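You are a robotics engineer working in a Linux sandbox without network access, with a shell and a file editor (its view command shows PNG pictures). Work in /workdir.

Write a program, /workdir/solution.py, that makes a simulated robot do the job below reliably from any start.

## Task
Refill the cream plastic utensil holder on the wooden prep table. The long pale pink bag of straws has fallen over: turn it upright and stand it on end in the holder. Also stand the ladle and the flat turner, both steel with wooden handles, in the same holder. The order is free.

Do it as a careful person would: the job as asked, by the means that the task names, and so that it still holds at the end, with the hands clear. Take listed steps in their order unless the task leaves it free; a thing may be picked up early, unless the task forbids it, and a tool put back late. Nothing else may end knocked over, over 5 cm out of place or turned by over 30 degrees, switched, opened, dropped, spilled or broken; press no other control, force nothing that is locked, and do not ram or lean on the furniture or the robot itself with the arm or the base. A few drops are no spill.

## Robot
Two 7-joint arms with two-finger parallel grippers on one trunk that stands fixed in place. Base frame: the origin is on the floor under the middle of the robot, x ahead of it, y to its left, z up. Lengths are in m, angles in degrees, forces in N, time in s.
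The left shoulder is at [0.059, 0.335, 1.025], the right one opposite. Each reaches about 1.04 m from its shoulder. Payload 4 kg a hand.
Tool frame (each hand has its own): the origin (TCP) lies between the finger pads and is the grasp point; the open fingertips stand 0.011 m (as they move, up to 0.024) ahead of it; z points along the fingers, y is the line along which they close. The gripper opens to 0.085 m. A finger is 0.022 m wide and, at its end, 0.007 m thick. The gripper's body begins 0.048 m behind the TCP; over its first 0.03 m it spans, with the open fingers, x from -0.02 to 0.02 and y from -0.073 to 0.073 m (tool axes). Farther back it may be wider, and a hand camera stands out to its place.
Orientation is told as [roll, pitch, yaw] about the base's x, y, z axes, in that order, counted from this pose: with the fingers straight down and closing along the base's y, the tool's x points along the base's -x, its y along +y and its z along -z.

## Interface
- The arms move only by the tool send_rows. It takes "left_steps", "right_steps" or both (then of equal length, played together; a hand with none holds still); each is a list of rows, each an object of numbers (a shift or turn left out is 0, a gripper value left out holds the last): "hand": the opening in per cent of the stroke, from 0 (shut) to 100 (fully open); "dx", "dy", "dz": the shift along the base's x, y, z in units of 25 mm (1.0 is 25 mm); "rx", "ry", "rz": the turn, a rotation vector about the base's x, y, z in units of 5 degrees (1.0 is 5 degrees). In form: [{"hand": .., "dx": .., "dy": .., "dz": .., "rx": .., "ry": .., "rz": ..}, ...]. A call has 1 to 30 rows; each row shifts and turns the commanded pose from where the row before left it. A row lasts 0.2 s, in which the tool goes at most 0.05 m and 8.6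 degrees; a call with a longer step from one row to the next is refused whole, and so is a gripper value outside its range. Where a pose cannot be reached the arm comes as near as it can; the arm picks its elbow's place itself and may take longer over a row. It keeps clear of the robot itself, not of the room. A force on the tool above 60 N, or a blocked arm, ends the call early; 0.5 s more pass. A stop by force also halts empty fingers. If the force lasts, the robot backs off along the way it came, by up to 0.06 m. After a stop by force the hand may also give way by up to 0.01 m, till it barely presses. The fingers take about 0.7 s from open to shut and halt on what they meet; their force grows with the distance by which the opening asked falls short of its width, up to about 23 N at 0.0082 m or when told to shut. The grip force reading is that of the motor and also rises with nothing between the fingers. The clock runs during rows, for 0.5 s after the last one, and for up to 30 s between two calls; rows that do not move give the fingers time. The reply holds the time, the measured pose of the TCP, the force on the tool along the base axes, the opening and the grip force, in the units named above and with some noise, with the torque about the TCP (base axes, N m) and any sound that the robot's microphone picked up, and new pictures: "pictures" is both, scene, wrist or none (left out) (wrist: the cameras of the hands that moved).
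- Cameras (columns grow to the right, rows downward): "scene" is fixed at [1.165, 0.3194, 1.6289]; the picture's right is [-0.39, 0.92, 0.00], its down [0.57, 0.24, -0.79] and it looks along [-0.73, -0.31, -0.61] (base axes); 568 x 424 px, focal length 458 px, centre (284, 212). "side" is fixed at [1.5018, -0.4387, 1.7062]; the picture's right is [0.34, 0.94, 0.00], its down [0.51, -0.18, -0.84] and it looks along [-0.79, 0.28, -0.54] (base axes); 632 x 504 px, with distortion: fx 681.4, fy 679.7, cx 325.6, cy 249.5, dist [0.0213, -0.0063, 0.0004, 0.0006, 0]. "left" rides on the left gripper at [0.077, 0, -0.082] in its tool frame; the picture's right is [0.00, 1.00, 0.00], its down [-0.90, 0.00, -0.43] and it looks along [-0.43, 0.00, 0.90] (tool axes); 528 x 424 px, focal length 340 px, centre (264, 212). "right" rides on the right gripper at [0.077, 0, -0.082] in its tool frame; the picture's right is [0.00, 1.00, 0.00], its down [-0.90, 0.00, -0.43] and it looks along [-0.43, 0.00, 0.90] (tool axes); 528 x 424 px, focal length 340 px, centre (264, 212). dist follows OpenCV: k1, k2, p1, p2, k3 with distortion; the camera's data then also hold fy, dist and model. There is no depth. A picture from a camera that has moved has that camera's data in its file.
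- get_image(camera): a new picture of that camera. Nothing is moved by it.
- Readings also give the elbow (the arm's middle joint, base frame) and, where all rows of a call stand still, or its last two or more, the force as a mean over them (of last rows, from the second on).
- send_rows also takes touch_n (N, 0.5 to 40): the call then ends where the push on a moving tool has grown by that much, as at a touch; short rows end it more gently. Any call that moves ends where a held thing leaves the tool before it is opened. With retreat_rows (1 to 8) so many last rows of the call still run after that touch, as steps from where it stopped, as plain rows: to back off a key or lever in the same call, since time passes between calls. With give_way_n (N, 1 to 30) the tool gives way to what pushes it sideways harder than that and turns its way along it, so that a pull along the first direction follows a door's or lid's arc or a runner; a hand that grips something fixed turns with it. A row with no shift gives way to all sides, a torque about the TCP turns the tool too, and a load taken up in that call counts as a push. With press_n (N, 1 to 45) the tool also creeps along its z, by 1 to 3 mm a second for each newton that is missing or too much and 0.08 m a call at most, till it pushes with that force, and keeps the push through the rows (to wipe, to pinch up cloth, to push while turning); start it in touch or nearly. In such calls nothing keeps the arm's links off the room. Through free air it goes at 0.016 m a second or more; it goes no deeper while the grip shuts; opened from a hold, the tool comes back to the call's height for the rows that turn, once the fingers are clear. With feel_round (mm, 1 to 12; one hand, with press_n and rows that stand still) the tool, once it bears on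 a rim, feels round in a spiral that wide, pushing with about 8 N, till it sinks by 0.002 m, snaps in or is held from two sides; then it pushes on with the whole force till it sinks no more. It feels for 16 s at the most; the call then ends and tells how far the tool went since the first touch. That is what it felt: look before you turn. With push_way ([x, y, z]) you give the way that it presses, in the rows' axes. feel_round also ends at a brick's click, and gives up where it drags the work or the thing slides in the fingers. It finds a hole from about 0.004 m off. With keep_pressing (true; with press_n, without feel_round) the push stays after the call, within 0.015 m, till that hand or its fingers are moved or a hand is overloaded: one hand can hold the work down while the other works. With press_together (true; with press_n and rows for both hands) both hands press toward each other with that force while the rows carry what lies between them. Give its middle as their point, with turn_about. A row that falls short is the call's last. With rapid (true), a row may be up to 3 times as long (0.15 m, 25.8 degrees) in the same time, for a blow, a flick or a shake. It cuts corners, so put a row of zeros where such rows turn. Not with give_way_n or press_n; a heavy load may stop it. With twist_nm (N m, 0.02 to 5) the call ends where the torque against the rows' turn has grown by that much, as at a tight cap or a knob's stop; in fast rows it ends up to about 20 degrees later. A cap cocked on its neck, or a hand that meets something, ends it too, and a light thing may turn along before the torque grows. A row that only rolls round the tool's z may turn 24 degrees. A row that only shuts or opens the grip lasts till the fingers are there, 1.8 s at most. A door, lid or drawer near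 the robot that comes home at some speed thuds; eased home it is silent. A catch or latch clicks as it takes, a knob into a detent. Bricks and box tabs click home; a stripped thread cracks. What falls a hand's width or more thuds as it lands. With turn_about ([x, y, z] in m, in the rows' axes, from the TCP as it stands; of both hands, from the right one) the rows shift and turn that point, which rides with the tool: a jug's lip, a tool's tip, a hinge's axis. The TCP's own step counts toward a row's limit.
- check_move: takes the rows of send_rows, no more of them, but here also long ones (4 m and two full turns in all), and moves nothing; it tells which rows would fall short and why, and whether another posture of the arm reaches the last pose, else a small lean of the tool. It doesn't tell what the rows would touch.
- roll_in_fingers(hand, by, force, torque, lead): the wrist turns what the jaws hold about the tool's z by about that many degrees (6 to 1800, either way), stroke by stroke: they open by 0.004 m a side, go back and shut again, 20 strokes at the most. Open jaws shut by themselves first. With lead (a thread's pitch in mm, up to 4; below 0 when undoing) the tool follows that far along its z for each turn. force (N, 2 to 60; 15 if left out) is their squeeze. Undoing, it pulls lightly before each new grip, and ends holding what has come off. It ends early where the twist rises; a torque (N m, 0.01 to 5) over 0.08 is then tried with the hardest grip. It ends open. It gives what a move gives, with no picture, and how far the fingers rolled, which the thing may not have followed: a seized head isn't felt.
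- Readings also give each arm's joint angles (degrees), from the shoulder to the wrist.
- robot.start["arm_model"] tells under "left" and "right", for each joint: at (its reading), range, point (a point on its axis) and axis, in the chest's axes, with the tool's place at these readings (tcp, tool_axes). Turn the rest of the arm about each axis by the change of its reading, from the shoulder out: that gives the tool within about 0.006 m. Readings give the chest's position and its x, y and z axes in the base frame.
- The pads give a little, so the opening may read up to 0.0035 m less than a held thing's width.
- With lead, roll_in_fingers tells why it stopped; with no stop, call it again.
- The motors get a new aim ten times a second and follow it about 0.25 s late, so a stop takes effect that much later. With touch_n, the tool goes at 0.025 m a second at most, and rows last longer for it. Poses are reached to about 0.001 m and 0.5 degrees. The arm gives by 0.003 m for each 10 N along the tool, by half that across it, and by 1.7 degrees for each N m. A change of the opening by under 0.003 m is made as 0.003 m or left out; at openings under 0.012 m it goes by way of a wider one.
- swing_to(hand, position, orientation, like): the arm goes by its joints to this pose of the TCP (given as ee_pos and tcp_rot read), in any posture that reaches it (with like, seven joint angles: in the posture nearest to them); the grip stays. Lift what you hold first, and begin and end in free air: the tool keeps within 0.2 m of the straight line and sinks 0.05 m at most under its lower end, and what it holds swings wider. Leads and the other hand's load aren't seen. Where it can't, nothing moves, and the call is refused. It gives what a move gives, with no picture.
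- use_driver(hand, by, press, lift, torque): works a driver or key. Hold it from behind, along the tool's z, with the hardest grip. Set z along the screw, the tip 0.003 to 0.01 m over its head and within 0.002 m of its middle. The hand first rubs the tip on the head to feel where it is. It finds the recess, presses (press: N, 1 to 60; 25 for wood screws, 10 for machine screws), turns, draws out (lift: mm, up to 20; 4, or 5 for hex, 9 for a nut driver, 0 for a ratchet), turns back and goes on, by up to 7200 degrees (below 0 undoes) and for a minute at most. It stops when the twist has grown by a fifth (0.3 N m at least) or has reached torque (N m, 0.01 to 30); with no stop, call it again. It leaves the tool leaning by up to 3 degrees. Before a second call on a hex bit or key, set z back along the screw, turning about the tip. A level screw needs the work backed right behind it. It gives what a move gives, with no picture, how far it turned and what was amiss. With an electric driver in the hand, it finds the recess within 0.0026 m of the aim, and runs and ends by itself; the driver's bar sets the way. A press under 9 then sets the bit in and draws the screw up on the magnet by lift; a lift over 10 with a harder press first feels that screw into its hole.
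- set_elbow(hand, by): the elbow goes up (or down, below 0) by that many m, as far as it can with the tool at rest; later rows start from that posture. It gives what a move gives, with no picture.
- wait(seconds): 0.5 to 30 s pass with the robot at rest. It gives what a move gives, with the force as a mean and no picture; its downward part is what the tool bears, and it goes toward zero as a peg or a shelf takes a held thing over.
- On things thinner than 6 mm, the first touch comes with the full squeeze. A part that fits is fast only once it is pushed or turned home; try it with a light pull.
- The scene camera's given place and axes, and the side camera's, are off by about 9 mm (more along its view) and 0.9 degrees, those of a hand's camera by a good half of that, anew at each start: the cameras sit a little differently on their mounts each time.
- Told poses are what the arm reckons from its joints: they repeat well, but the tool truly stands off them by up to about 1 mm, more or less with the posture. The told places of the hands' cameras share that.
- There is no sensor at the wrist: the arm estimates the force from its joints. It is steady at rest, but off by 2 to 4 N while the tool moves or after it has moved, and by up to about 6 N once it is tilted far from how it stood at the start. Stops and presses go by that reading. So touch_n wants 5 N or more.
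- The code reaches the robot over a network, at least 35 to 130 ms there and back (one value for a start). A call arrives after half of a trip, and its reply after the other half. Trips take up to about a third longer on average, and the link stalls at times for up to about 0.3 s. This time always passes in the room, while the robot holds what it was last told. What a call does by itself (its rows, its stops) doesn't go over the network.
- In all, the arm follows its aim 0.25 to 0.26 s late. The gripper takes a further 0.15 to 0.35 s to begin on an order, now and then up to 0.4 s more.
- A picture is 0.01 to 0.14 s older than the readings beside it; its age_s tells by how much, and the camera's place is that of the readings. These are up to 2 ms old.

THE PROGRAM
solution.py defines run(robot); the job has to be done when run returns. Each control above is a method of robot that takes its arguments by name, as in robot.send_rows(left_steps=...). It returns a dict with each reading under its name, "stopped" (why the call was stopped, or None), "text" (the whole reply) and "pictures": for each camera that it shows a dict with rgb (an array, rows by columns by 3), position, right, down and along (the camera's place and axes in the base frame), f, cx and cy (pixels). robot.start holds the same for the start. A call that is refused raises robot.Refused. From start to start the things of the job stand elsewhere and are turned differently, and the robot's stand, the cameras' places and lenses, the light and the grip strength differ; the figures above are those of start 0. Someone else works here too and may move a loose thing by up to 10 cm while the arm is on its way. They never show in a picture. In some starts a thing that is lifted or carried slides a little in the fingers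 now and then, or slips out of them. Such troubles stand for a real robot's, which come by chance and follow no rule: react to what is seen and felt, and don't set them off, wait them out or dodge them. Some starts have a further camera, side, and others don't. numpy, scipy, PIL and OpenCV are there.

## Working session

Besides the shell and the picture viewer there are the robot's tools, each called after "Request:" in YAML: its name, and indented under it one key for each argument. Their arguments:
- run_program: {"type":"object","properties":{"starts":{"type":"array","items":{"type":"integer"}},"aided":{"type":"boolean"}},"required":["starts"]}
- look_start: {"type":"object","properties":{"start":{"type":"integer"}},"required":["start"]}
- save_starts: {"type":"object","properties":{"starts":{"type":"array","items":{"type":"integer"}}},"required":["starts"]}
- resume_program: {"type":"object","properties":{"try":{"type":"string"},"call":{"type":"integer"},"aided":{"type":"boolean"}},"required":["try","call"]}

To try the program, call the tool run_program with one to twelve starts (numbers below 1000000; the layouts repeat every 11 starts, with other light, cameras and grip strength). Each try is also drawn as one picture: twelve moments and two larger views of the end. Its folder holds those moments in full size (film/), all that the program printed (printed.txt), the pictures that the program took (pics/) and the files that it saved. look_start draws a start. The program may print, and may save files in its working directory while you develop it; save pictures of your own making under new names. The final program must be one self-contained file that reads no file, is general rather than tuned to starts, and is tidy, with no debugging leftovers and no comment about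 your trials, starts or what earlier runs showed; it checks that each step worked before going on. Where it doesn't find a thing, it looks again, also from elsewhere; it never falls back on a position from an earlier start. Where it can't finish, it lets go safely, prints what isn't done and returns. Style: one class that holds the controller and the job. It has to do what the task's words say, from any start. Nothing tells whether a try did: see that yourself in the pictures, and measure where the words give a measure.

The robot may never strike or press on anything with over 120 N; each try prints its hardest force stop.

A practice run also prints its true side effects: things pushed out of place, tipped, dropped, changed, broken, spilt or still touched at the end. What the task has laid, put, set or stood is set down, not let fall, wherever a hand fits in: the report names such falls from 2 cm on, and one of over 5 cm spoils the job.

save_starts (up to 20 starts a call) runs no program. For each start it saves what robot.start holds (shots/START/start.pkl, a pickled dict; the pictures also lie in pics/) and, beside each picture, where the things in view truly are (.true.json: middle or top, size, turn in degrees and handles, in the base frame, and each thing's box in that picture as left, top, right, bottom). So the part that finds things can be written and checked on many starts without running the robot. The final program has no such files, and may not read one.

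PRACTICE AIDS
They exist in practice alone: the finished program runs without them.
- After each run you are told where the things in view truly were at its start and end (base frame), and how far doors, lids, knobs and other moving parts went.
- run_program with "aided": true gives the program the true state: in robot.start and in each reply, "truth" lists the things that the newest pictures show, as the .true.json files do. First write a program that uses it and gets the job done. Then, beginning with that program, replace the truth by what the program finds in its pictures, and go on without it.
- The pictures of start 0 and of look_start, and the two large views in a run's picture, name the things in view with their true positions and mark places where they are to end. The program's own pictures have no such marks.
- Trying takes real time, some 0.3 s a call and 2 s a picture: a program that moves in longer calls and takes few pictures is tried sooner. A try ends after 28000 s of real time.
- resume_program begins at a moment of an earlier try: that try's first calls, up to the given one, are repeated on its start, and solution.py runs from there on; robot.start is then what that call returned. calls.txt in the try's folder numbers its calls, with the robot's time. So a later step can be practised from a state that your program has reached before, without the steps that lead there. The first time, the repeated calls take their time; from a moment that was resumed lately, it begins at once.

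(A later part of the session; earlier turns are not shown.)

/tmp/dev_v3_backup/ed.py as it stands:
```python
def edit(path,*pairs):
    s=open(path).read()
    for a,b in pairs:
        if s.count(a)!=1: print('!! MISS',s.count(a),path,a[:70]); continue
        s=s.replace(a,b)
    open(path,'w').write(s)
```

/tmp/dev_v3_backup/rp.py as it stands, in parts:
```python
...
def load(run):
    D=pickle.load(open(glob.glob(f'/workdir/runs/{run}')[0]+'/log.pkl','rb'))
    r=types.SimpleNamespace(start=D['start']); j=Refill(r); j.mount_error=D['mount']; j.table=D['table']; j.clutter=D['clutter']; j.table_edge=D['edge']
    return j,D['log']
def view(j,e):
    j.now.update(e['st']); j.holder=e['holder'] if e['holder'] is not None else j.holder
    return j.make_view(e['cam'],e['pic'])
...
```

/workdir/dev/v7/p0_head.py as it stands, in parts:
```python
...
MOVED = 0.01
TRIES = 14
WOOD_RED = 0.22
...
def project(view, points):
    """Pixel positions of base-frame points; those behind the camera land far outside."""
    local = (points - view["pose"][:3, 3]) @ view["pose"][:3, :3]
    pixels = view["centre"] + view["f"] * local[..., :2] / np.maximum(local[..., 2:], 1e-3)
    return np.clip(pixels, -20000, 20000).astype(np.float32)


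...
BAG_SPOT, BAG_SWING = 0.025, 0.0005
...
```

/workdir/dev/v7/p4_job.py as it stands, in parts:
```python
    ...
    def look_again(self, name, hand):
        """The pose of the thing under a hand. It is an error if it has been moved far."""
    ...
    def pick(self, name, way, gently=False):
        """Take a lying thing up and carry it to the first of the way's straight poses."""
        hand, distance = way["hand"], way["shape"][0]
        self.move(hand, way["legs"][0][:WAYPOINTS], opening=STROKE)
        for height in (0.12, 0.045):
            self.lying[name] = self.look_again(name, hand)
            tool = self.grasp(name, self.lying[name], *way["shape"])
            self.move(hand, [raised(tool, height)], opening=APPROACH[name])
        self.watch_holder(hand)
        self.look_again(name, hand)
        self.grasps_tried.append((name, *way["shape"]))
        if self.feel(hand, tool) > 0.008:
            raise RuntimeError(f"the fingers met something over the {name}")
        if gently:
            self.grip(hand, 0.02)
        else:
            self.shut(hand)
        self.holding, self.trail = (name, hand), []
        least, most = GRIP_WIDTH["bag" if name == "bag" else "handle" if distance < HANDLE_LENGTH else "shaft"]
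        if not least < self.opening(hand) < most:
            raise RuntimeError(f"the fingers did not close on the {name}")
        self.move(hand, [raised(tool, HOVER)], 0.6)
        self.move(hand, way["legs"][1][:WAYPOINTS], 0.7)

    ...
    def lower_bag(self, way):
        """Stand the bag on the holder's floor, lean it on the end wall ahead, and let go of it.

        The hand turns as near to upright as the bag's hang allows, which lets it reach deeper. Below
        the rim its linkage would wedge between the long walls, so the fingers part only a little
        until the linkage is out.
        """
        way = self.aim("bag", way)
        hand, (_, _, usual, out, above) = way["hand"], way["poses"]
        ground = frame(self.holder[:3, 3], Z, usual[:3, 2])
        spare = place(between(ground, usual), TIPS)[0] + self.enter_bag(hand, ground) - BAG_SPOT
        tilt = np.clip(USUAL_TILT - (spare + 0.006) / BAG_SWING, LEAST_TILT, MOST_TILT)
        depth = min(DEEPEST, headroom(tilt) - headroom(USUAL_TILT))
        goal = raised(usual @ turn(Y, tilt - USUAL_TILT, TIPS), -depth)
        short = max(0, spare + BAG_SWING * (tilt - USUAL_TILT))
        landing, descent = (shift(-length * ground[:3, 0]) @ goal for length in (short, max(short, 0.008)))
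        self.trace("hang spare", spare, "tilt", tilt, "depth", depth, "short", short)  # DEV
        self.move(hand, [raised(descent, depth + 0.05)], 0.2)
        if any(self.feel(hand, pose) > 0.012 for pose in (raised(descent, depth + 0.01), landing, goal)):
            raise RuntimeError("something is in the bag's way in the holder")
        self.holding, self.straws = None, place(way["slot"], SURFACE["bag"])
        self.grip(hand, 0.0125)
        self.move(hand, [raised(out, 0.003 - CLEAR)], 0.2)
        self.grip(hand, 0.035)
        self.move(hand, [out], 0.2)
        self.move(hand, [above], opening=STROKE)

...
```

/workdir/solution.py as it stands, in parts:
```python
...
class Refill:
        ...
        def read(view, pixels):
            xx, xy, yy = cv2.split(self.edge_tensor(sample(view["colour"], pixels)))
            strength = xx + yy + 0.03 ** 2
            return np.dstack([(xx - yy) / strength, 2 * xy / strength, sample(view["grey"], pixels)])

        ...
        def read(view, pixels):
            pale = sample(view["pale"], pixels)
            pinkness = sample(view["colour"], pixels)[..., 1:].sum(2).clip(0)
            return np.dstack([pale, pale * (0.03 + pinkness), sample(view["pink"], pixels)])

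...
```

View /workdir/dev/m.png

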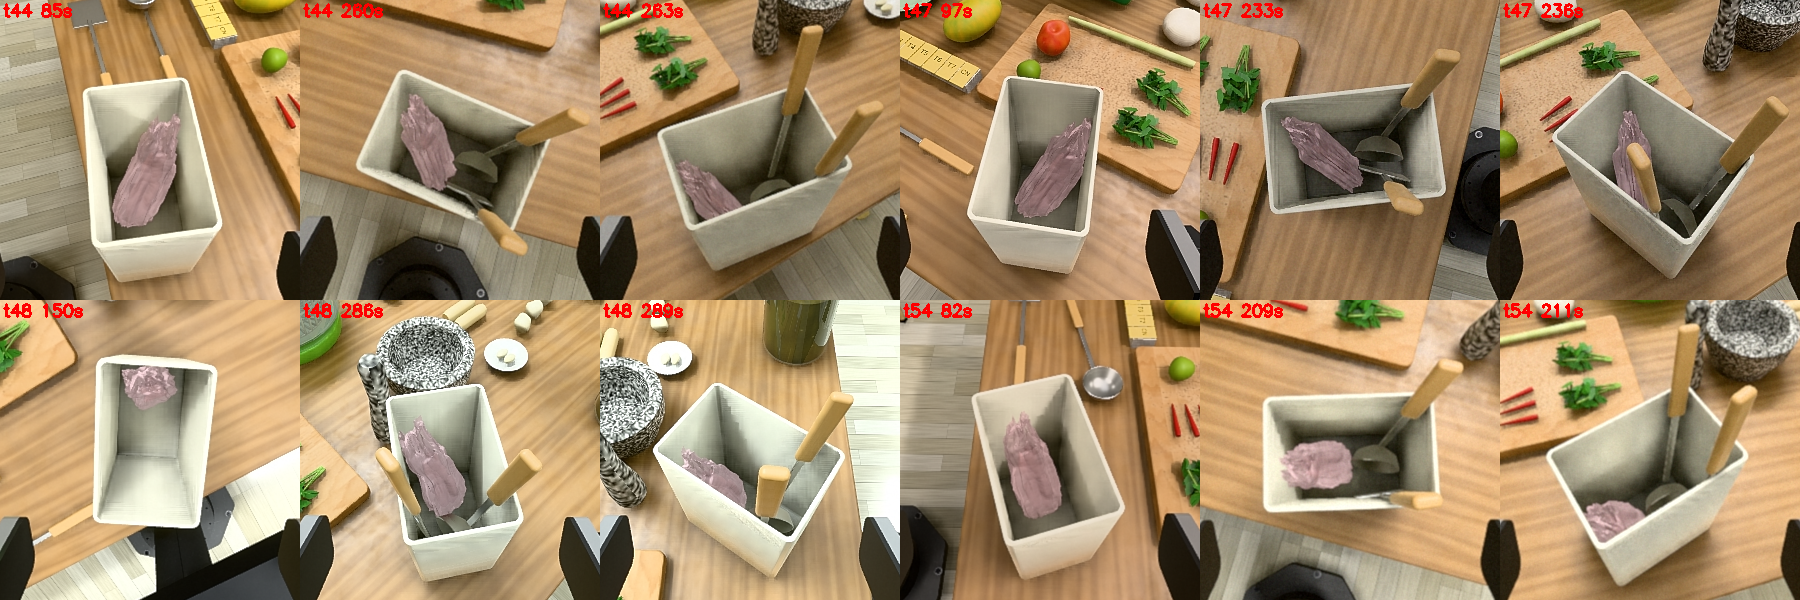

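```bash
cd /workdir/dev; for d in ../runs/037*; do echo -n "${d: -2} "; grep -h " hang \[" $d/trace.txt | tail -1 | cut -d' ' -f3- | cut -d't' -f1 | tr -d '\n'; grep -h "hang spare" $d/trace.txt | cut -d' ' -f3-8 | tr '\n' ' '; grep -h straws $d/trace.txt | grep -v "straws [0-9]\{1,2\}\( \|$\)" | head -1 | cut -d' ' -f3- | tr -s ' '; done
```

```text
44 [ -30.   16. -123.] spare 0.001 tilt 20.006 depth 0.013 4812 [-0.004 -0.044 0.03 ] [ 0.037 -0.008 0.087] [0.068 0.04 0.198]
45 [ -34.   -6. -124.] spare -0.001 tilt 25.749 depth 0.008 5167 [-0.004 -0.036 0.03 ] [0.036 0.001 0.095] [0.068 0.028 0.198]
46 [ -29.    3. -122.] spare 0.005 tilt 12.715 depth 0.014 5251 [-0.012 -0.036 0.03 ] [0.032 0.003 0.093] [0.068 0.028 0.198]
47 [ -26.    2. -124.] spare -0.001 tilt 24.077 depth 0.01 4950 [-0.012 -0.044 0.03 ] [ 0.033 -0.012 0.088] [0.068 0.04 0.198]
48 [ -21.   -2. -124.] spare 0.004 tilt 15.115 depth 0.014 3520 [-0.068 -0.036 0.03 ] [-0.045 -0.004 0.091] [-0.008 0.032 0.198]
49 [ -27.   -1. -124.] spare 0.005 tilt 12.253 depth 0.014 6097 [-0.008 -0.04 0.03 ] [0.033 0.005 0.096] [0.068 0.044 0.198]
50 [ -33.    1. -124.] spare -0.001 tilt 25.293 depth 0.009 3556 [ 0.012 -0.044 0.03 ] [ 0.043 -0.012 0.097] [0.068 0.028 0.198]
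51 [ -22.   11. -123.] spare 0.01 tilt 12.0 depth 0.014 4704 [-0.068 -0.04 0.03 ] [-0.039 0.01 0.091] [0. 0.044 0.198]
52 [ -22.    6. -122.] spare 0.008 tilt 12.0 depth 0.014 6115 [-0.068 -0.044 0.03 ] [-0.029 -0.004 0.094] [0.016 0.04 0.198]
53 [ -16.   -7. -124.] spare 0.016 tilt 12.0 depth 0.014 4958 [-0.068 -0.044 0.03 ] [-0.036 -0.009 0.099] [0.004 0.028 0.198]
54 [ -41.   -4. -124.] spare -0.009 tilt 40.548 depth -0.006 4922 [-0.008 -0.032 0.03 ] [0.035 0.004 0.092] [0.068 0.028 0.198]
55 [ -35.    2. -121.] spare -0.002 tilt 27.546 depth 0.007 4335 [-0.004 -0.02 0.03 ] [0.038 0.007 0.09 ] [0.068 0.04 0.198]
```

```bash
cd /workdir/dev; cat > e.py <<'EOF'
from ed import edit
edit('p4_job.py',
('USUAL_TILT - (spare + 0.006) / BAG_SWING','USUAL_TILT - spare / BAG_SWING'),
('''        hand, distance = way["hand"], way["shape"][0]
''','''        hand, distance = way["hand"], way["shape"][0]
        self.grasps_tried.append((name, *way["shape"]))
'''),
('''        self.look_again(name, hand)
        self.grasps_tried.append((name, *way["shape"]))
''','''        self.look_again(name, hand)
'''))
edit('p0_head.py',('TRIES = 14','TRIES = 16'))
EOF
python3 e.py; python3 build.py final; cp ../solution.py /tmp/final.py; awk 'length>110' ../solution.py | cut -c1-130; wc -l ../solution.py; grep -n "DEV\|trace\|self.log\|SKIP" ../solution.py; python3 -m pyflakes ../solution.py 2>&1 | head; python3 - <<'EOF'
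import re,collections
s=open('/tmp/final.py').read(); c=collections.Counter(re.findall(r'[A-Za-z_]\w*',s))
print('used once:',[n for n in re.findall(r'def (\w+)',s)+re.findall(r'^([A-Z_]+)\b',s,re.M)+re.findall(r'self\.(\w+) =',s) if c[n]==1])
print(max(map(len,s.splitlines())), sum(len(l)>100 for l in s.splitlines()))
EOF
python3 build.py dev
```

```text
            if (other.query(way["swept"][6:])[0].min() > 0.15 and avoided.query(way["swept"][-6:])[0].min() > 0.17
        ends, effort, outlook = ends[better], effort[better], outlook[better] + [way["cost"] for way in trials]
            trial["body"] = np.r_[HAND_CORNERS, place(trial["grip"], SURFACE[held][::3])] if held else HAND_CORNERS
        pink = lit & (red - tint > 0.04) & (blue > -0.13 - 0.4 * (red - 0.2).clip(0)) & (red - tint + blue > 0.06)
            return 1 if old is None else 1 - min(0.5, 4 * np.linalg.norm((pose - old)[:3, 3])) / len(views) ** 0.5
            support, pose = max((support, pose), self.best_fit(views, "holder", starts, self.flat_twists, credit),
            clutter = view["clutter"] * (cv2.dilate(np.uint8(known + 0 * view["clear"]), np.ones((9, 9))) == 0)
            poses = [raised(tool, ENTRY), raised(tool, ENTRY / 2), tool, raised(last, CLEAR), raised(tool, LEAVE)]
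        least, most = GRIP_WIDTH["bag" if name == "bag" else "handle" if distance < HANDLE_LENGTH else "shaft"]
1516 ../solution.py
python3.13: No module named pyflakes
used once: ['__init__']
115 75
```

Request:
run_program:
  starts: [56,57,58,59,60,61,62,63,64,65,66,67]

```text
start 56: the program ran to its end; ended at 335 s after 275 calls; force stops 0; side effects: none; picture: runs/038_start56/film.png
truly, at the start (base frame, m): ladle middle [0.622, 0.357, 0.793], turned 87.0 degrees; turner middle [0.52, 0.34, 0.784], turned 90.0 degrees; straw bag middle [0.576, -0.31, 0.795], turned 169.0 degrees; utensil holder middle [0.496, 0.081, 0.885], turned 95.0 degrees
truly, at the end (base frame, m): ladle middle [0.525, 0.042, 0.92], turned 119.0 degrees; turner middle [0.467, 0.041, 0.933], turned 21.0 degrees; straw bag middle [0.501, 0.124, 0.861]; sour plum jar middle [0.53, -0.48, 0.88], turned 90.0 degrees; utensil holder middle [0.497, 0.08, 0.885], turned 96.0 degrees
truly, parts that move: morning pill box sunday lid turns from 0 (shut) to 110 (open) degrees: -0 at the start, -0 to -0 on the way, -0 at the end; morning pill box saturday lid turns from 0 (shut) to 110 (open) degrees: -0 at the start, -0 to -0 on the way, -0 at the end; morning pill box friday lid turns from 0 (shut) to 110 (open) degrees: -0 at the start, -0 to -0 on the way, -0 at the end; morning pill box thursday lid turns from 0 (shut) to 110 (open) degrees: -0 at the start, -0 to -0 on the way, -0 at the end; morning pill box wednesday lid turns from 0 (shut) to 110 (open) degrees: -0 at the start, -0 to -0 on the way, -0 at the end; morning pill box tuesday lid turns from 0 (shut) to 110 (open) degrees: -0 at the start, -0 to -0 on the way, -0 at the end; morning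 pill box monday lid turns from 0 (shut) to 110 (open) degrees: -0 at the start, -0 to -0 on the way, -0 at the end
186 Trouble: stopped in row 6 (left hand): the held thing left the tool; the commanded pose is now the measured one
335 All three stand in the holder.

start 57: the program ran to its end; ended at 275 s after 235 calls; force stops 0; side effects: none; picture: runs/038_start57/film.png
truly, at the start (base frame, m): ladle middle [0.58, 0.342, 0.793], turned 90.0 degrees; turner middle [0.478, 0.271, 0.784], turned -93.0 degrees; straw bag middle [0.528, -0.314, 0.795], turned 179.0 degrees; utensil holder middle [0.611, -0.175, 0.885], turned 90.0 degrees
truly, at the end (base frame, m): ladle middle [0.633, -0.218, 0.921], turned 128.0 degrees; turner middle [0.578, -0.2, 0.933], turned -14.0 degrees; straw bag middle [0.599, -0.129, 0.868]; sour plum jar middle [0.48, -0.48, 0.88], turned 90.0 degrees; utensil holder middle [0.611, -0.172, 0.885], turned 90.0 degrees; morning pill box friday lid middle [0.691, 0.37, 0.804], turned to -0.0 degrees (shut 0.0, open 110.0); morning pill box thursday lid middle [0.691, 0.4, 0.804], turned to -0.0 degrees (shut 0.0, open 110.0); morning pill box saturday lid middle [0.691, 0.34, 0.804], turned to -0.0 degrees (shut 0.0, open 110.0)
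truly, parts that move: morning pill box friday lid turns from 0 (shut) to 110 (open) degrees: -0 at the start, -0 to -0 on the way, -0 at the end; morning pill box thursday lid turns from 0 (shut) to 110 (open) degrees: -0 at the start, -0 to -0 on the way, -0 at the end; morning pill box saturday lid turns from 0 (shut) to 110 (open) degrees: -0 at the start, -0 to -0 on the way, -0 at the end; morning pill box wednesday lid turns from 0 (shut) to 110 (open) degrees: -0 at the start, -0 to -0 on the way, -0 at the end; morning pill box sunday lid turns from 0 (shut) to 110 (open) degrees: -0 at the start, -0 to -0 on the way, -0 at the end; morning pill box tuesday lid turns from 0 (shut) to 110 (open) degrees: -0 at the start, -0 to -0 on the way, -0 at the end; morning pill box monday lid turns from 0 (shut) to 110 (open) degrees: -0 at the start, -0 to -0 on the way, -0 at the end
275 All three stand in the holder.

start 58: the program ran to its end; ended at 249 s after 187 calls; force stops 0; side effects: none; picture: runs/038_start58/film.png
truly, at the start (base frame, m): ladle middle [0.509, 0.342, 0.793], turned 89.0 degrees; turner middle [0.407, 0.384, 0.784], turned 86.0 degrees; straw bag middle [0.476, -0.31, 0.795], turned 169.0 degrees; utensil holder middle [0.506, 0.071, 0.885], turned 21.0 degrees
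truly, at the end (base frame, m): ladle middle [0.56, 0.069, 0.921], turned 154.0 degrees; utensil box top [0.506, 0.071, 0.784], turned 21.0 degrees; turner middle [0.491, 0.019, 0.94], turned -69.0 degrees; straw bag middle [0.476, -0.31, 0.795], turned 169.0 degrees; sour plum jar middle [0.43, -0.48, 0.88], turned 90.0 degrees; morning pill box friday lid middle [0.641, 0.37, 0.804], turned to -0.0 degrees (shut 0.0, open 110.0); morning pill box thursday lid middle [0.641, 0.4, 0.804], turned to -0.0 degrees (shut 0.0, open 110.0); morning pill box saturday lid middle [0.641, 0.34, 0.804], turned to -0.0 degrees (shut 0.0, open 110.0); morning pill box wednesday lid middle [0.641, 0.43, 0.804], turned to -0.0 degrees (shut 0.0, open 110.0); morning pill box sunday lid middle [0.641, 0.31, 0.804], turned to -0.0 degrees (shut 0.0, open 110.0); morning pill box tuesday lid middle [0.641, 0.46, 0.804], turned to -0.0 degrees (shut 0.0, open 110.0); garlic clove middle [0.651, -0.42, 0.795], turned 90.0 degrees; morning pill box monday lid middle [0.641, 0.49, 0.804], turned to -0.0 degrees (shut 0.0, open 110.0); morning pill box middle [0.645, 0.4, 0.791], turned -90.0 degrees; utensil holder middle [0.506, 0.071, 0.885], turned 21.0 degrees; garlic clove middle [0.669, -0.42, 0.795], turned 90.0 degrees
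truly, parts that move: morning pill box friday lid turns from 0 (shut) to 110 (open) degrees: -0 at the start, -0 to -0 on the way, -0 at the end; morning pill box thursday lid turns from 0 (shut) to 110 (open) degrees: -0 at the start, -0 to -0 on the way, -0 at the end; morning pill box saturday lid turns from 0 (shut) to 110 (open) degrees: -0 at the start, -0 to -0 on the way, -0 at the end; morning pill box wednesday lid turns from 0 (shut) to 110 (open) degrees: -0 at the start, -0 to -0 on the way, -0 at the end; morning pill box sunday lid turns from 0 (shut) to 110 (open) degrees: -0 at the start, -0 to -0 on the way, -0 at the end; morning pill box tuesday lid turns from 0 (shut) to 110 (open) degrees: -0 at the start, -0 to -0 on the way, -0 at the end; morning pill box monday lid turns from 0 (shut) to 110 (open) degrees: -0 at the start, -0 to -0 on the way, -0 at the end
248 Not seen standing in the holder: bag

start 59: the program ran to its end; ended at 399 s after 302 calls; force stops 0; side effects: none; picture: runs/038_start59/film.png
truly, at the start (base frame, m): ladle middle [0.54, 0.215, 0.793], turned 93.0 degrees; turner middle [0.42, 0.111, 0.784], turned 92.0 degrees; straw bag middle [0.476, -0.36, 0.795], turned 169.0 degrees; utensil holder middle [0.516, -0.178, 0.885], turned -34.0 degrees
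truly, at the end (base frame, m): ladle middle [0.469, -0.174, 0.923], turned 6.0 degrees; turner middle [0.514, -0.133, 0.934], turned -124.0 degrees; straw bag middle [0.556, -0.196, 0.867]; sour plum jar middle [0.43, -0.53, 0.88], turned 90.0 degrees; utensil holder middle [0.516, -0.178, 0.885], turned -34.0 degrees; morning pill box wednesday lid middle [0.641, 0.38, 0.804], turned to -0.0 degrees (shut 0.0, open 110.0); morning pill box thursday lid middle [0.641, 0.35, 0.804], turned to -0.0 degrees (shut 0.0, open 110.0); morning pill box tuesday lid middle [0.641, 0.41, 0.804], turned to -0.0 degrees (shut 0.0, open 110.0); morning pill box friday lid middle [0.641, 0.32, 0.804], turned to -0.0 degrees (shut 0.0, open 110.0); morning pill box monday lid middle [0.641, 0.44, 0.804], turned to -0.0 degrees (shut 0.0, open 110.0); morning pill box saturday lid middle [0.641, 0.29, 0.804], turned to -0.0 degrees (shut 0.0, open 110.0); morning pill box sunday lid middle [0.641, 0.26, 0.804], turned to -0.0 degrees (shut 0.0, open 110.0); morning pill box middle [0.645, 0.35, 0.791], turned -90.0 degrees; stone pestle middle [0.69, -0.215, 0.865], turned 90.0 degrees; garlic clove middle [0.651, -0.47, 0.795], turned 90.0 degrees
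truly, parts that move: morning pill box wednesday lid turns from 0 (shut) to 110 (open) degrees: -0 at the start, -0 to -0 on the way, -0 at the end; morning pill box tuesday lid turns from 0 (shut) to 110 (open) degrees: -0 at the start, -0 to -0 on the way, -0 at the end; morning pill box thursday lid turns from 0 (shut) to 110 (open) degrees: -0 at the start, -0 to -0 on the way, -0 at the end; morning pill box monday lid turns from 0 (shut) to 110 (open) degrees: -0 at the start, -0 to -0 on the way, -0 at the end; morning pill box friday lid turns from 0 (shut) to 110 (open) degrees: -0 at the start, -0 to -0 on the way, -0 at the end; morning pill box saturday lid turns from 0 (shut) to 110 (open) degrees: -0 at the start, -0 to -0 on the way, -0 at the end; morning pill box sunday lid turns from 0 (shut) to 110 (open) degrees: -0 at the start, -0 to -0 on the way, -0 at the end; dial turns from 0 (shut) to 355 (open) degrees: 0 at the start, 0 to 0 on the way, 0 at the end
233 Trouble: the turner is no longer where it was
399 All three stand in the holder.

start 60: the program ran to its end; ended at 282 s after 234 calls; force stops 0; side effects: none; picture: runs/038_start60/film.png
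truly, at the start (base frame, m): ladle middle [0.588, 0.501, 0.793], turned -91.0 degrees; turner middle [0.47, 0.34, 0.784], turned 90.0 degrees; straw bag middle [0.526, -0.31, 0.795], turned 169.0 degrees; utensil holder middle [0.545, -0.025, 0.885], turned -139.0 degrees
truly, at the end (base frame, m): ladle middle [0.522, -0.076, 0.922], turned 77.0 degrees; turner middle [0.493, -0.026, 0.933], turned -19.0 degrees; straw bag middle [0.569, 0.009, 0.859]; sour plum jar middle [0.48, -0.48, 0.88], turned 90.0 degrees; morning pill box friday lid middle [0.691, 0.37, 0.804], turned to -0.0 degrees (shut 0.0, open 110.0); morning pill box thursday lid middle [0.691, 0.4, 0.804], turned to -0.0 degrees (shut 0.0, open 110.0); morning pill box saturday lid middle [0.691, 0.34, 0.804], turned to -0.0 degrees (shut 0.0, open 110.0)
truly, parts that move: morning pill box friday lid turns from 0 (shut) to 110 (open) degrees: -0 at the start, -0 to -0 on the way, -0 at the end; morning pill box thursday lid turns from 0 (shut) to 110 (open) degrees: -0 at the start, -0 to -0 on the way, -0 at the end; morning pill box saturday lid turns from 0 (shut) to 110 (open) degrees: -0 at the start, -0 to -0 on the way, -0 at the end; morning pill box wednesday lid turns from 0 (shut) to 110 (open) degrees: -0 at the start, -0 to -0 on the way, -0 at the end; morning pill box sunday lid turns from 0 (shut) to 110 (open) degrees: -0 at the start, -0 to -0 on the way, -0 at the end; morning pill box tuesday lid turns from 0 (shut) to 110 (open) degrees: -0 at the start, -0 to -0 on the way, -0 at the end; morning pill box monday lid turns from 0 (shut) to 110 (open) degrees: -0 at the start, -0 to -0 on the way, -0 at the end; meat mincer crank turns from 0 (shut) to 360 (open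) degrees: 0 at the start, 0 to 0 on the way, 0 at the end
181 Trouble: the turner is no longer where it was
282 All three stand in the holder.

start 61: the program ran to its end; ended at 214 s after 182 calls; force stops 0; side effects: none; picture: runs/038_start61/film.png
truly, at the start (base frame, m): ladle middle [0.63, 0.342, 0.793], turned 90.0 degrees; turner middle [0.495, 0.38, 0.784], turned -93.0 degrees; straw bag middle [0.576, -0.31, 0.795], turned 169.0 degrees; utensil holder middle [0.531, 0.051, 0.885], turned -67.0 degrees
truly, at the end (base frame, m): ladle middle [0.568, 0.017, 0.921], turned 156.0 degrees; turner middle [0.55, 0.098, 0.933], turned -156.0 degrees; straw bag middle [0.505, 0.086, 0.868]; sour plum jar middle [0.53, -0.48, 0.88], turned 90.0 degrees
truly, parts that move: morning pill box sunday lid turns from 0 (shut) to 110 (open) degrees: -0 at the start, -0 to -0 on the way, -0 at the end; morning pill box saturday lid turns from 0 (shut) to 110 (open) degrees: -0 at the start, -0 to -0 on the way, -0 at the end; morning pill box friday lid turns from 0 (shut) to 110 (open) degrees: -0 at the start, -0 to -0 on the way, -0 at the end; morning pill box thursday lid turns from 0 (shut) to 110 (open) degrees: -0 at the start, -0 to -0 on the way, -0 at the end; morning pill box wednesday lid turns from 0 (shut) to 110 (open) degrees: -0 at the start, -0 to -0 on the way, -0 at the end; morning pill box tuesday lid turns from 0 (shut) to 110 (open) degrees: -0 at the start, -0 to -0 on the way, -0 at the end; morning pill box monday lid turns from 0 (shut) to 110 (open) degrees: -0 at the start, -0 to -0 on the way, -0 at the end
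213 All three stand in the holder.

start 62: the program ran to its end; ended at 236 s after 209 calls; force stops 0; side effects: none; picture: runs/038_start62/film.png
truly, at the start (base frame, m): ladle middle [0.58, 0.292, 0.793], turned 90.0 degrees; turner middle [0.476, 0.368, 0.784], turned 89.0 degrees; straw bag middle [0.526, -0.36, 0.795], turned 169.0 degrees; utensil holder middle [0.499, 0.007, 0.885], turned -7.0 degrees
truly, at the end (base frame, m): ladle middle [0.447, -0.009, 0.921], turned 34.0 degrees; turner middle [0.461, 0.049, 0.936], turned -54.0 degrees; straw bag middle [0.536, 0.02, 0.865]; sour plum jar middle [0.48, -0.53, 0.88], turned 90.0 degrees; morning pill box wednesday lid middle [0.691, 0.38, 0.804], turned to -0.0 degrees (shut 0.0, open 110.0); morning pill box thursday lid middle [0.691, 0.35, 0.804], turned to -0.0 degrees (shut 0.0, open 110.0); morning pill box tuesday lid middle [0.691, 0.41, 0.804], turned to -0.0 degrees (shut 0.0, open 110.0)
truly, parts that move: morning pill box wednesday lid turns from 0 (shut) to 110 (open) degrees: -0 at the start, -0 to -0 on the way, -0 at the end; morning pill box tuesday lid turns from 0 (shut) to 110 (open) degrees: -0 at the start, -0 to -0 on the way, -0 at the end; morning pill box thursday lid turns from 0 (shut) to 110 (open) degrees: -0 at the start, -0 to -0 on the way, -0 at the end; morning pill box sunday lid turns from 0 (shut) to 110 (open) degrees: -0 at the start, -0 to -0 on the way, -0 at the end; morning pill box saturday lid turns from 0 (shut) to 110 (open) degrees: -0 at the start, -0 to -0 on the way, -0 at the end; morning pill box friday lid turns from 0 (shut) to 110 (open) degrees: -0 at the start, -0 to -0 on the way, -0 at the end;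 morning pill box monday lid turns from 0 (shut) to 110 (open) degrees: -0 at the start, -0 to -0 on the way, -0 at the end
236 All three stand in the holder.

start 63: the program ran to its end; ended at 234 s after 192 calls; force stops 0; side effects: none; picture: runs/038_start63/film.png
truly, at the start (base frame, m): ladle middle [0.576, 0.329, 0.793], turned 99.0 degrees; turner middle [0.47, 0.34, 0.784], turned 90.0 degrees; straw bag middle [0.526, -0.31, 0.795], turned 169.0 degrees; utensil holder middle [0.506, -0.041, 0.885], turned -43.0 degrees
truly, at the end (base frame, m): ladle middle [0.487, 0.007, 0.923], turned -88.0 degrees; turner middle [0.453, -0.038, 0.933], turned 18.0 degrees; straw bag middle [0.543, -0.061, 0.861]; sour plum jar middle [0.48, -0.48, 0.88], turned 90.0 degrees; morning pill box friday lid middle [0.691, 0.37, 0.804], turned to -0.0 degrees (shut 0.0, open 110.0); morning pill box thursday lid middle [0.691, 0.4, 0.804], turned to -0.0 degrees (shut 0.0, open 110.0); morning pill box saturday lid middle [0.691, 0.34, 0.804], turned to -0.0 degrees (shut 0.0, open 110.0)
truly, parts that move: morning pill box friday lid turns from 0 (shut) to 110 (open) degrees: -0 at the start, -0 to -0 on the way, -0 at the end; morning pill box thursday lid turns from 0 (shut) to 110 (open) degrees: -0 at the start, -0 to -0 on the way, -0 at the end; morning pill box saturday lid turns from 0 (shut) to 110 (open) degrees: -0 at the start, -0 to -0 on the way, -0 at the end; morning pill box sunday lid turns from 0 (shut) to 110 (open) degrees: -0 at the start, -0 to -0 on the way, -0 at the end; morning pill box wednesday lid turns from 0 (shut) to 110 (open) degrees: -0 at the start, -0 to -0 on the way, -0 at the end; morning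 pill box tuesday lid turns from 0 (shut) to 110 (open) degrees: -0 at the start, -0 to -0 on the way, -0 at the end
234 All three stand in the holder.

start 64: the program ran to its end; ended at 277 s after 238 calls; force stops 0; side effects: none; picture: runs/038_start64/film.png
truly, at the start (base frame, m): ladle middle [0.63, 0.342, 0.793], turned 90.0 degrees; turner middle [0.488, 0.294, 0.784], turned -85.0 degrees; straw bag middle [0.576, -0.31, 0.795], turned 169.0 degrees; utensil holder middle [0.573, -0.03, 0.885], turned -13.0 degrees
truly, at the end (base frame, m): ladle middle [0.534, -0.044, 0.922], turned 50.0 degrees; turner middle [0.556, 0.012, 0.933], turned -102.0 degrees; straw bag middle [0.62, -0.053, 0.867]; sour plum jar middle [0.53, -0.48, 0.88], turned 90.0 degrees
truly, parts that move: morning pill box sunday lid turns from 0 (shut) to 110 (open) degrees: -0 at the start, -0 to -0 on the way, -0 at the end; morning pill box saturday lid turns from 0 (shut) to 110 (open) degrees: -0 at the start, -0 to -0 on the way, -0 at the end; morning pill box friday lid turns from 0 (shut) to 110 (open) degrees: -0 at the start, -0 to -0 on the way, -0 at the end; morning pill box thursday lid turns from 0 (shut) to 110 (open) degrees: -0 at the start, -0 to -0 on the way, -0 at the end; morning pill box wednesday lid turns from 0 (shut) to 110 (open) degrees: -0 at the start, -0 to -0 on the way, -0 at the end; morning pill box tuesday lid turns from 0 (shut) to 110 (open) degrees: -0 at the start, -0 to -0 on the way, -0 at the end; morning pill box monday lid turns from 0 (shut) to 110 (open) degrees: -0 at the start, -0 to -0 on the way, -0 at the end
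170 Trouble: the turner is no longer where it was
277 All three stand in the holder.

start 65: the program ran to its end; ended at 416 s after 367 calls; force stops 0; side effects: none; picture: runs/038_start65/film.png
truly, at the start (base frame, m): ladle middle [0.638, 0.298, 0.793], turned -78.0 degrees; turner middle [0.52, 0.34, 0.784], turned 90.0 degrees; straw bag middle [0.577, -0.31, 0.795], turned 169.0 degrees; utensil holder middle [0.564, -0.031, 0.885], turned 107.0 degrees
truly, at the end (base frame, m): ladle middle [0.597, -0.069, 0.92], turned 147.0 degrees; utensil box top [0.564, -0.031, 0.784], turned 107.0 degrees; turner middle [0.591, 0.011, 0.934], turned -163.0 degrees; straw bag middle [0.541, 0.006, 0.866]; sour plum jar middle [0.53, -0.48, 0.88], turned 90.0 degrees
truly, parts that move: morning pill box sunday lid turns from 0 (shut) to 110 (open) degrees: -0 at the start, -0 to -0 on the way, -0 at the end; morning pill box saturday lid turns from 0 (shut) to 110 (open) degrees: -0 at the start, -0 to -0 on the way, -0 at the end; morning pill box friday lid turns from 0 (shut) to 110 (open) degrees: -0 at the start, -0 to -0 on the way, -0 at the end; morning pill box thursday lid turns from 0 (shut) to 110 (open) degrees: -0 at the start, -0 to -0 on the way, -0 at the end; morning pill box wednesday lid turns from 0 (shut) to 110 (open) degrees: -0 at the start, -0 to -0 on the way, -0 at the end; morning pill box tuesday lid turns from 0 (shut) to 110 (open) degrees: -0 at the start, -0 to -0 on the way, -0 at the end; dial turns from 0 (shut) to 355 (open) degrees: 0 at the start, 0 to 0 on the way, 0 at the end; morning pill box monday lid turns from 0 (shut) to 110 (open) degrees: -0 at the start, -0 to -0 on the way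, -0 at the end
51 Trouble: stopped in row 8 (right hand): the held thing left the tool; the commanded pose is now the measured one
137 Trouble: stopped in row 8 (right hand): the held thing left the tool; the commanded pose is now the measured one
415 All three stand in the holder.

start 66: the program ran to its end; ended at 327 s after 271 calls; force stops 0; side effects: none; picture: runs/038_start66/film.png
truly, at the start (base frame, m): ladle middle [0.58, 0.342, 0.793], turned 90.0 degrees; turner middle [0.47, 0.34, 0.784], turned 90.0 degrees; straw bag middle [0.526, -0.31, 0.795], turned 169.0 degrees; utensil holder middle [0.471, 0.02, 0.885], turned 82.0 degrees
truly, at the end (base frame, m): ladle middle [0.489, -0.026, 0.923], turned 131.0 degrees; utensil box top [0.474, 0.021, 0.784], turned 81.0 degrees; turner middle [0.433, -0.009, 0.933], turned -9.0 degrees; straw bag middle [0.49, 0.06, 0.865]; sour plum jar middle [0.48, -0.48, 0.88], turned 90.0 degrees; morning pill box friday lid middle [0.691, 0.37, 0.804], turned to -0.0 degrees (shut 0.0, open 110.0); morning pill box thursday lid middle [0.691, 0.4, 0.804], turned to -0.0 degrees (shut 0.0, open 110.0); morning pill box saturday lid middle [0.691, 0.34, 0.804], turned to -0.0 degrees (shut 0.0, open 110.0); morning pill box wednesday lid middle [0.691, 0.43, 0.804], turned to -0.0 degrees (shut 0.0, open 110.0)
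truly, parts that move: morning pill box friday lid turns from 0 (shut) to 110 (open) degrees: -0 at the start, -0 to -0 on the way, -0 at the end; morning pill box thursday lid turns from 0 (shut) to 110 (open) degrees: -0 at the start, -0 to -0 on the way, -0 at the end; morning pill box saturday lid turns from 0 (shut) to 110 (open) degrees: -0 at the start, -0 to -0 on the way, -0 at the end; morning pill box wednesday lid turns from 0 (shut) to 110 (open) degrees: -0 at the start, -0 to -0 on the way, -0 at the end; morning pill box sunday lid turns from 0 (shut) to 110 (open) degrees: -0 at the start, -0 to -0 on the way, -0 at the end; morning pill box tuesday lid turns from 0 (shut) to 110 (open) degrees: -0 at the start, -0 to -0 on the way, -0 at the end; morning pill box monday lid turns from 0 (shut) to 110 (open) degrees: -0 at the start, -0 to -0 on the way, -0 at the end
215 Trouble: the fingers did not close on the turner
326 All three stand in the holder.

start 67: the program ran to its end; ended at 271 s after 221 calls; force stops 0; side effects: none; picture: runs/038_start67/film.png
truly, at the start (base frame, m): ladle middle [0.622, 0.357, 0.793], turned 87.0 degrees; turner middle [0.52, 0.34, 0.784], turned 90.0 degrees; straw bag middle [0.577, -0.31, 0.795], turned 169.0 degrees; utensil holder middle [0.496, 0.081, 0.885], turned 95.0 degrees
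truly, at the end (base frame, m): ladle middle [0.522, 0.034, 0.921], turned 139.0 degrees; utensil box top [0.496, 0.081, 0.784], turned 95.0 degrees; turner middle [0.463, 0.046, 0.933], turned 6.0 degrees; straw bag middle [0.489, 0.124, 0.87]; sour plum jar middle [0.53, -0.48, 0.88], turned 90.0 degrees; utensil holder middle [0.496, 0.081, 0.885], turned 95.0 degrees
truly, parts that move: morning pill box sunday lid turns from 0 (shut) to 110 (open) degrees: -0 at the start, -0 to -0 on the way, -0 at the end; morning pill box saturday lid turns from 0 (shut) to 110 (open) degrees: -0 at the start, -0 to -0 on the way, -0 at the end; morning pill box friday lid turns from 0 (shut) to 110 (open) degrees: -0 at the start, -0 to -0 on the way, -0 at the end; morning pill box thursday lid turns from 0 (shut) to 110 (open) degrees: -0 at the start, -0 to -0 on the way, -0 at the end; morning pill box wednesday lid turns from 0 (shut) to 110 (open) degrees: -0 at the start, -0 to -0 on the way, -0 at the end; morning pill box tuesday lid turns from 0 (shut) to 110 (open) degrees: -0 at the start, -0 to -0 on the way, -0 at the end; morning pill box monday lid turns from 0 (shut) to 110 (open) degrees: -0 at the start, -0 to -0 on the way, -0 at the end
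270 All three stand in the holder.
```

```bash
cd /workdir/dev; grep -v "  moved" ../runs/038_start58/trace.txt | head -24 | cut -c1-140; cat rp.py; cat t33.py; python3 - <<'EOF'
from rp import *
j,L=load('038_start58')
E=[e for e in L if e['by']=='tour'][:10]
ims=[]
for e in [e for e in E if e['cam']=='right']+[e for e in L if e['cam']=='scene'][:1]:
    ims.append(cv2.resize(e['pic']['rgb'][...,::-1],(528,424)))
cv2.imwrite('m.png',np.vstack([np.hstack(ims[:3]),np.hstack(ims[3:6])]))
EOF
```

```text
20 advance left 2.931
20 advance right -0.167
20 holder 0.717 [0.507 0.071 0.78 ] 21.486
20 table 0.779
20 scene 0.869 [-0.007  0.03   0.   ]
20 ladle 0.948 1.0 [0.51  0.342 0.783] 89.292
20 turner 0.928 1.0 [0.408 0.383 0.783] 85.739
33 holder 0.866 [0.508 0.071 0.779] 21.402
33 straws 0
58 holder 0.773 [0.507 0.071 0.779] 21.198
58 ladle 0.946 1.0 [0.511 0.342 0.783] 89.326
58 turner 0.939 1.0 [0.408 0.384 0.783] 85.712
72 holder 0.81 [0.509 0.071 0.779] 21.435
72 straws 0
97 holder 0.77 [0.507 0.071 0.779] 21.264
97 ladle 0.946 1.0 [0.511 0.342 0.783] 89.395
97 turner 0.934 1.0 [0.408 0.384 0.783] 85.71
113 holder 0.808 [0.508 0.071 0.779] 21.409
113 straws 0
113 == ladle real 346.413
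130 watch [ 0.308 -0.044  1.308] [ 0.307  0.178 -0.935] -0.993
130 way left 1.146 (0.035, 10, -1) heading -54.192 [ 0.034 -0.014  0.001]
138 again ladle 0.959 0.001
140 again ladle 0.939 0.0
"""replay helpers"""
import pickle,glob,numpy as np,types,build,cv2
G={}; exec(build.source('dev'),G); globals().update({k:v for k,v in G.items() if not k.startswith('__')})
np.set_printoptions(precision=3,suppress=True,linewidth=200)
def load(run):
    D=pickle.load(open(glob.glob(f'/workdir/runs/{run}')[0]+'/log.pkl','rb'))
    r=types.SimpleNamespace(start=D['start']); j=Refill(r); j.mount_error=D['mount']; j.table=D['table']; j.clutter=D['clutter']; j.table_edge=D['edge']
    return j,D['log']
def view(j,e):
    j.now.update(e['st']); j.holder=e['holder'] if e['holder'] is not None else j.holder
    return j.make_view(e['cam'],e['pic'])
def draw(v,name,pose,im=None,col=(0,255,0),sc=2):
    if im is None:
        im=(v['rgb'][:,:,::-1]*(0.5+0.5*v['clear'][...,None])).astype(np.uint8); im=cv2.resize(im,None,fx=sc,fy=sc,interpolation=cv2.INTER_CUBIC)
    for p in project(v,Refill.outline(v,name,pose)[0]): cv2.circle(im,(int((p[0]+.5)*sc),int((p[1]+.5)*sc)),1,col,-1)
    return im
from rp import *
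import sys
for run in sys.argv[1:]:
  for d in sorted(glob.glob(f'/workdir/runs/{run}'),key=lambda d:(len(d),d)):
    j,L=load(d.split('/')[-1]); j.trace=lambda *a:None
    idx=[i for i,e in enumerate(L) if e['by'] in('tour','<listcomp>') ]; groups=[]
    for i in idx:
        if groups and groups[-1][-1]==i-1: groups[-1].append(i)
        else: groups.append([i])
    out=[]
    for g in [g for g in groups if len(g)>=10][:3]:
        V=[view(j,L[i]) for i in g[:10]]; j.holder=next(e['holder'] for e in L[g[-1]+1:]+L[::-1] if e['holder'] is not None); p=j.find_bag(V)
        out.append(None if p is None else f"{place(p,0.095*Z)[:2]} {bearing(p[:3,2]):.0f}")
    print(d[-2:],*out,end=' | ')
```

View /workdir/dev/m.png

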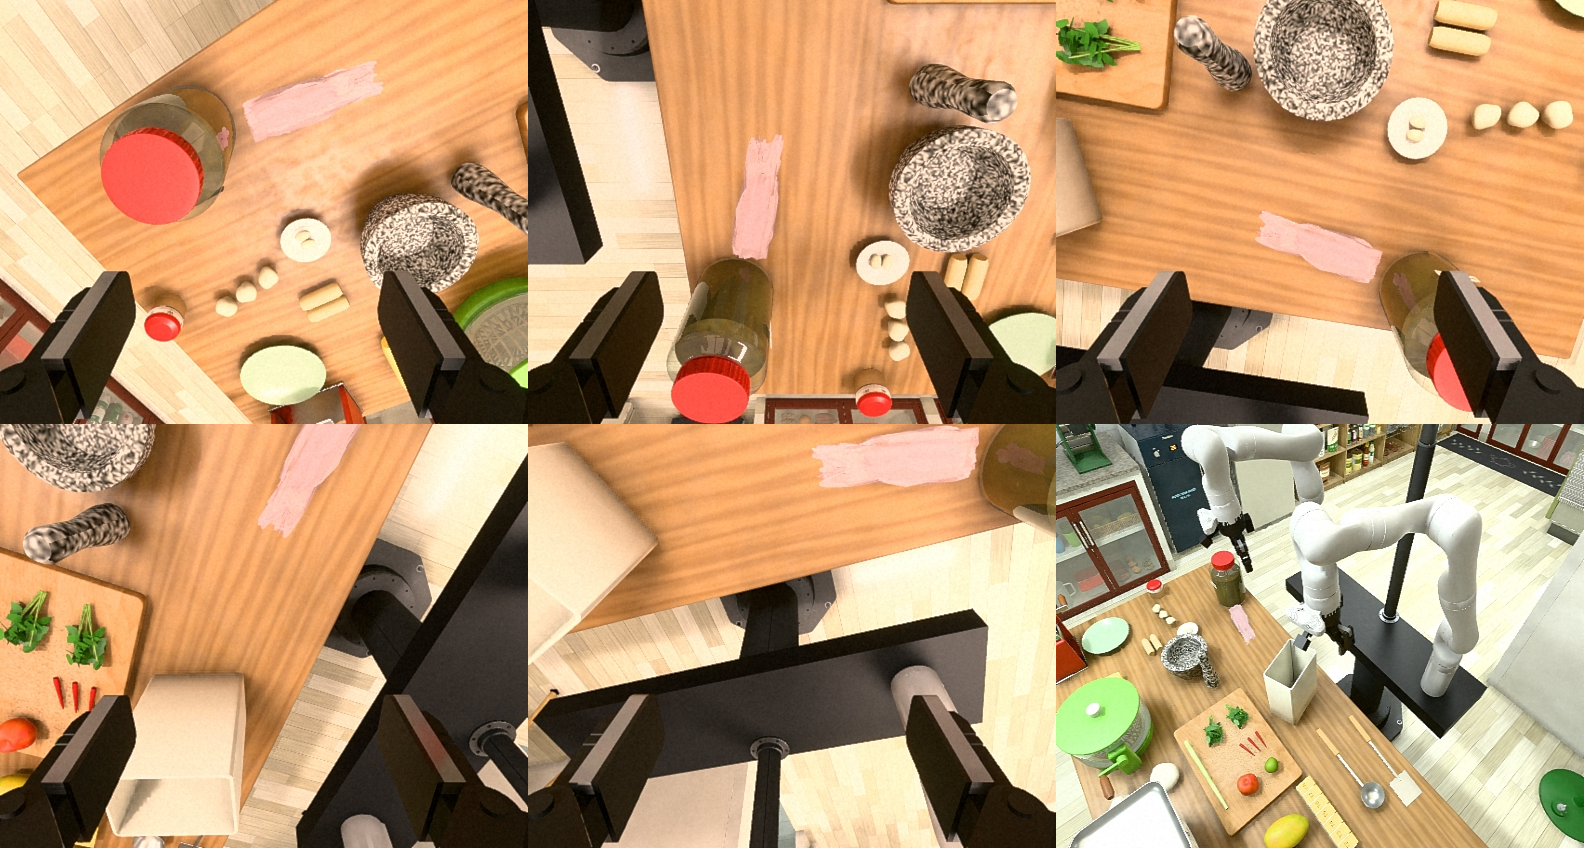

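```bash
cd /workdir/dev; cat col.py | head -40; cat tmask.py | head -40; python3 - <<'EOF'
from rp import *
j,L=load('038_start58')
E=[e for e in L if e['by']=='tour' and e['cam']=='right'][:3]
ims=[]
for e in E:
    v=view(j,e); logs=np.log(cv2.GaussianBlur(np.float32(v['rgb']),(0,0),0.8)+8); red=logs[...,0]-logs[...,1]; blue=logs[...,2]-logs[...,1]
    x,y=np.int32(project(v,np.array([.476,-.31,.8]))); X0,Y0=np.int32(project(v,np.array([.55,-.25,.78])))
    print('bag',v['rgb'][y-4:y+5,x-4:x+5].mean((0,1)),red[y-4:y+5,x-4:x+5].mean(),blue[y-4:y+5,x-4:x+5].mean(),'wood',v['rgb'][Y0-9:Y0+9,X0-9:X0+9].mean((0,1)),red[Y0-9:Y0+9,X0-9:X0+9].mean(),blue[Y0-9:Y0+9,X0-9:X0+9].mean(), 'median wood',np.median(red[v['wood']>0]),np.median(blue[v['wood']>0]))
    ims.append(np.uint8(255*np.dstack([v['pale'],v['wood']*.5,v['pink']])))
cv2.imwrite('m.png',np.hstack(ims))
EOF
```

```text
import pickle, json, numpy as np, cv2
def pj(p,P):
    d=P-p['position']; z=d@p['along']; return np.stack([p['cx']+p['f']*(d@p['right'])/z,p['cy']+p['f']*(d@p['down'])/z],-1)
def ch(px):
    l=np.log(px.reshape(-1,3)+8.); return '%5.2f %5.2f %3d'%(np.median(l[:,0]-l[:,1]),np.median(l[:,2]-l[:,1]),np.median(px.reshape(-1,3)[:,1]))
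def at(p,P,k=3):
    u,v=pj(p,np.array(P)).round().astype(int); return p['rgb'][max(0,v-k):v+k+1,max(0,u-k):u+k+1]
print('R: table | bag foot | bag top | floor  || L: table | blade | handle')
for i in range(20):
    s=pickle.load(open(f'../shots/{i}/start.pkl','rb')); T={t['name']:t for t in json.load(open(f'../shots/{i}/pics/000_scene.true.json'))['things']}
    r,l=s['pictures']['right'],s['pictures']['left']
    def tab(p):
        px=p['rgb'][130:300].reshape(-1,3).astype(float); m=(px[:,0]>1.15*px[:,1])&(px[:,1]>1.2*px[:,2]); return px[m]
    b=np.array(T['straw bag']['centre']); y=np.radians(T['straw bag']['yaw']-90); u=np.array([np.cos(y),np.sin(y),0])
    t=np.array(T['turner']['centre']); y=np.radians(T['turner']['yaw']); w=np.array([np.cos(y),np.sin(y),0])
    print('%2d'%i,' | '.join([ch(tab(r)),ch(at(r,b-0.045*u)),ch(at(r,b+0.055*u)),ch(r['rgb'][40:70])]),'||',' | '.join([ch(tab(l)),ch(at(l,t+0.11*w)),ch(at(l,t-0.1*w,1))]))
from fake import *
s=int(sys.argv[1]); key=sys.argv[2]
L=pickle.load(open(f'../runs/005_start{s}/log.pkl','rb')); j=make(s); ims=[]
for e in L:
    if e['cam']!='right': continue
    j.now['left_ee_pos']=[0,5,0]; j.now['right_ee_pos']=[0,-5,0]
    v=j.make_view(e['cam'],e['pic']); im=v['rgb'].copy(); m=v[key]*v['clear']>0.5; im[m]=im[m]*0.5+[0,0,127]; im[v['clear']==0]//=2; ims.append(im)
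cv2.imwrite('m.png',np.vstack([np.hstack(ims[:3]),np.hstack(ims[3:6])])[:,:,::-1])
bag [254.284 203.395 190.728] 0.21510474 -0.062102605 wood [254.062 199.074 141.475] 0.23595762 -0.32597986 median wood 0.26520777 -0.3424425
bag [253.988 190.074 177.432] 0.27893543 -0.06577268 wood [247.765 173.648 114.605] 0.34217334 -0.39296705 median wood 0.32885218 -0.39218426
bag [254.025 197.728 184.37 ] 0.24141632 -0.067239635 wood [250.145 176.343 113.41 ] 0.33736667 -0.417884 median wood 0.34708214 -0.4325652
```

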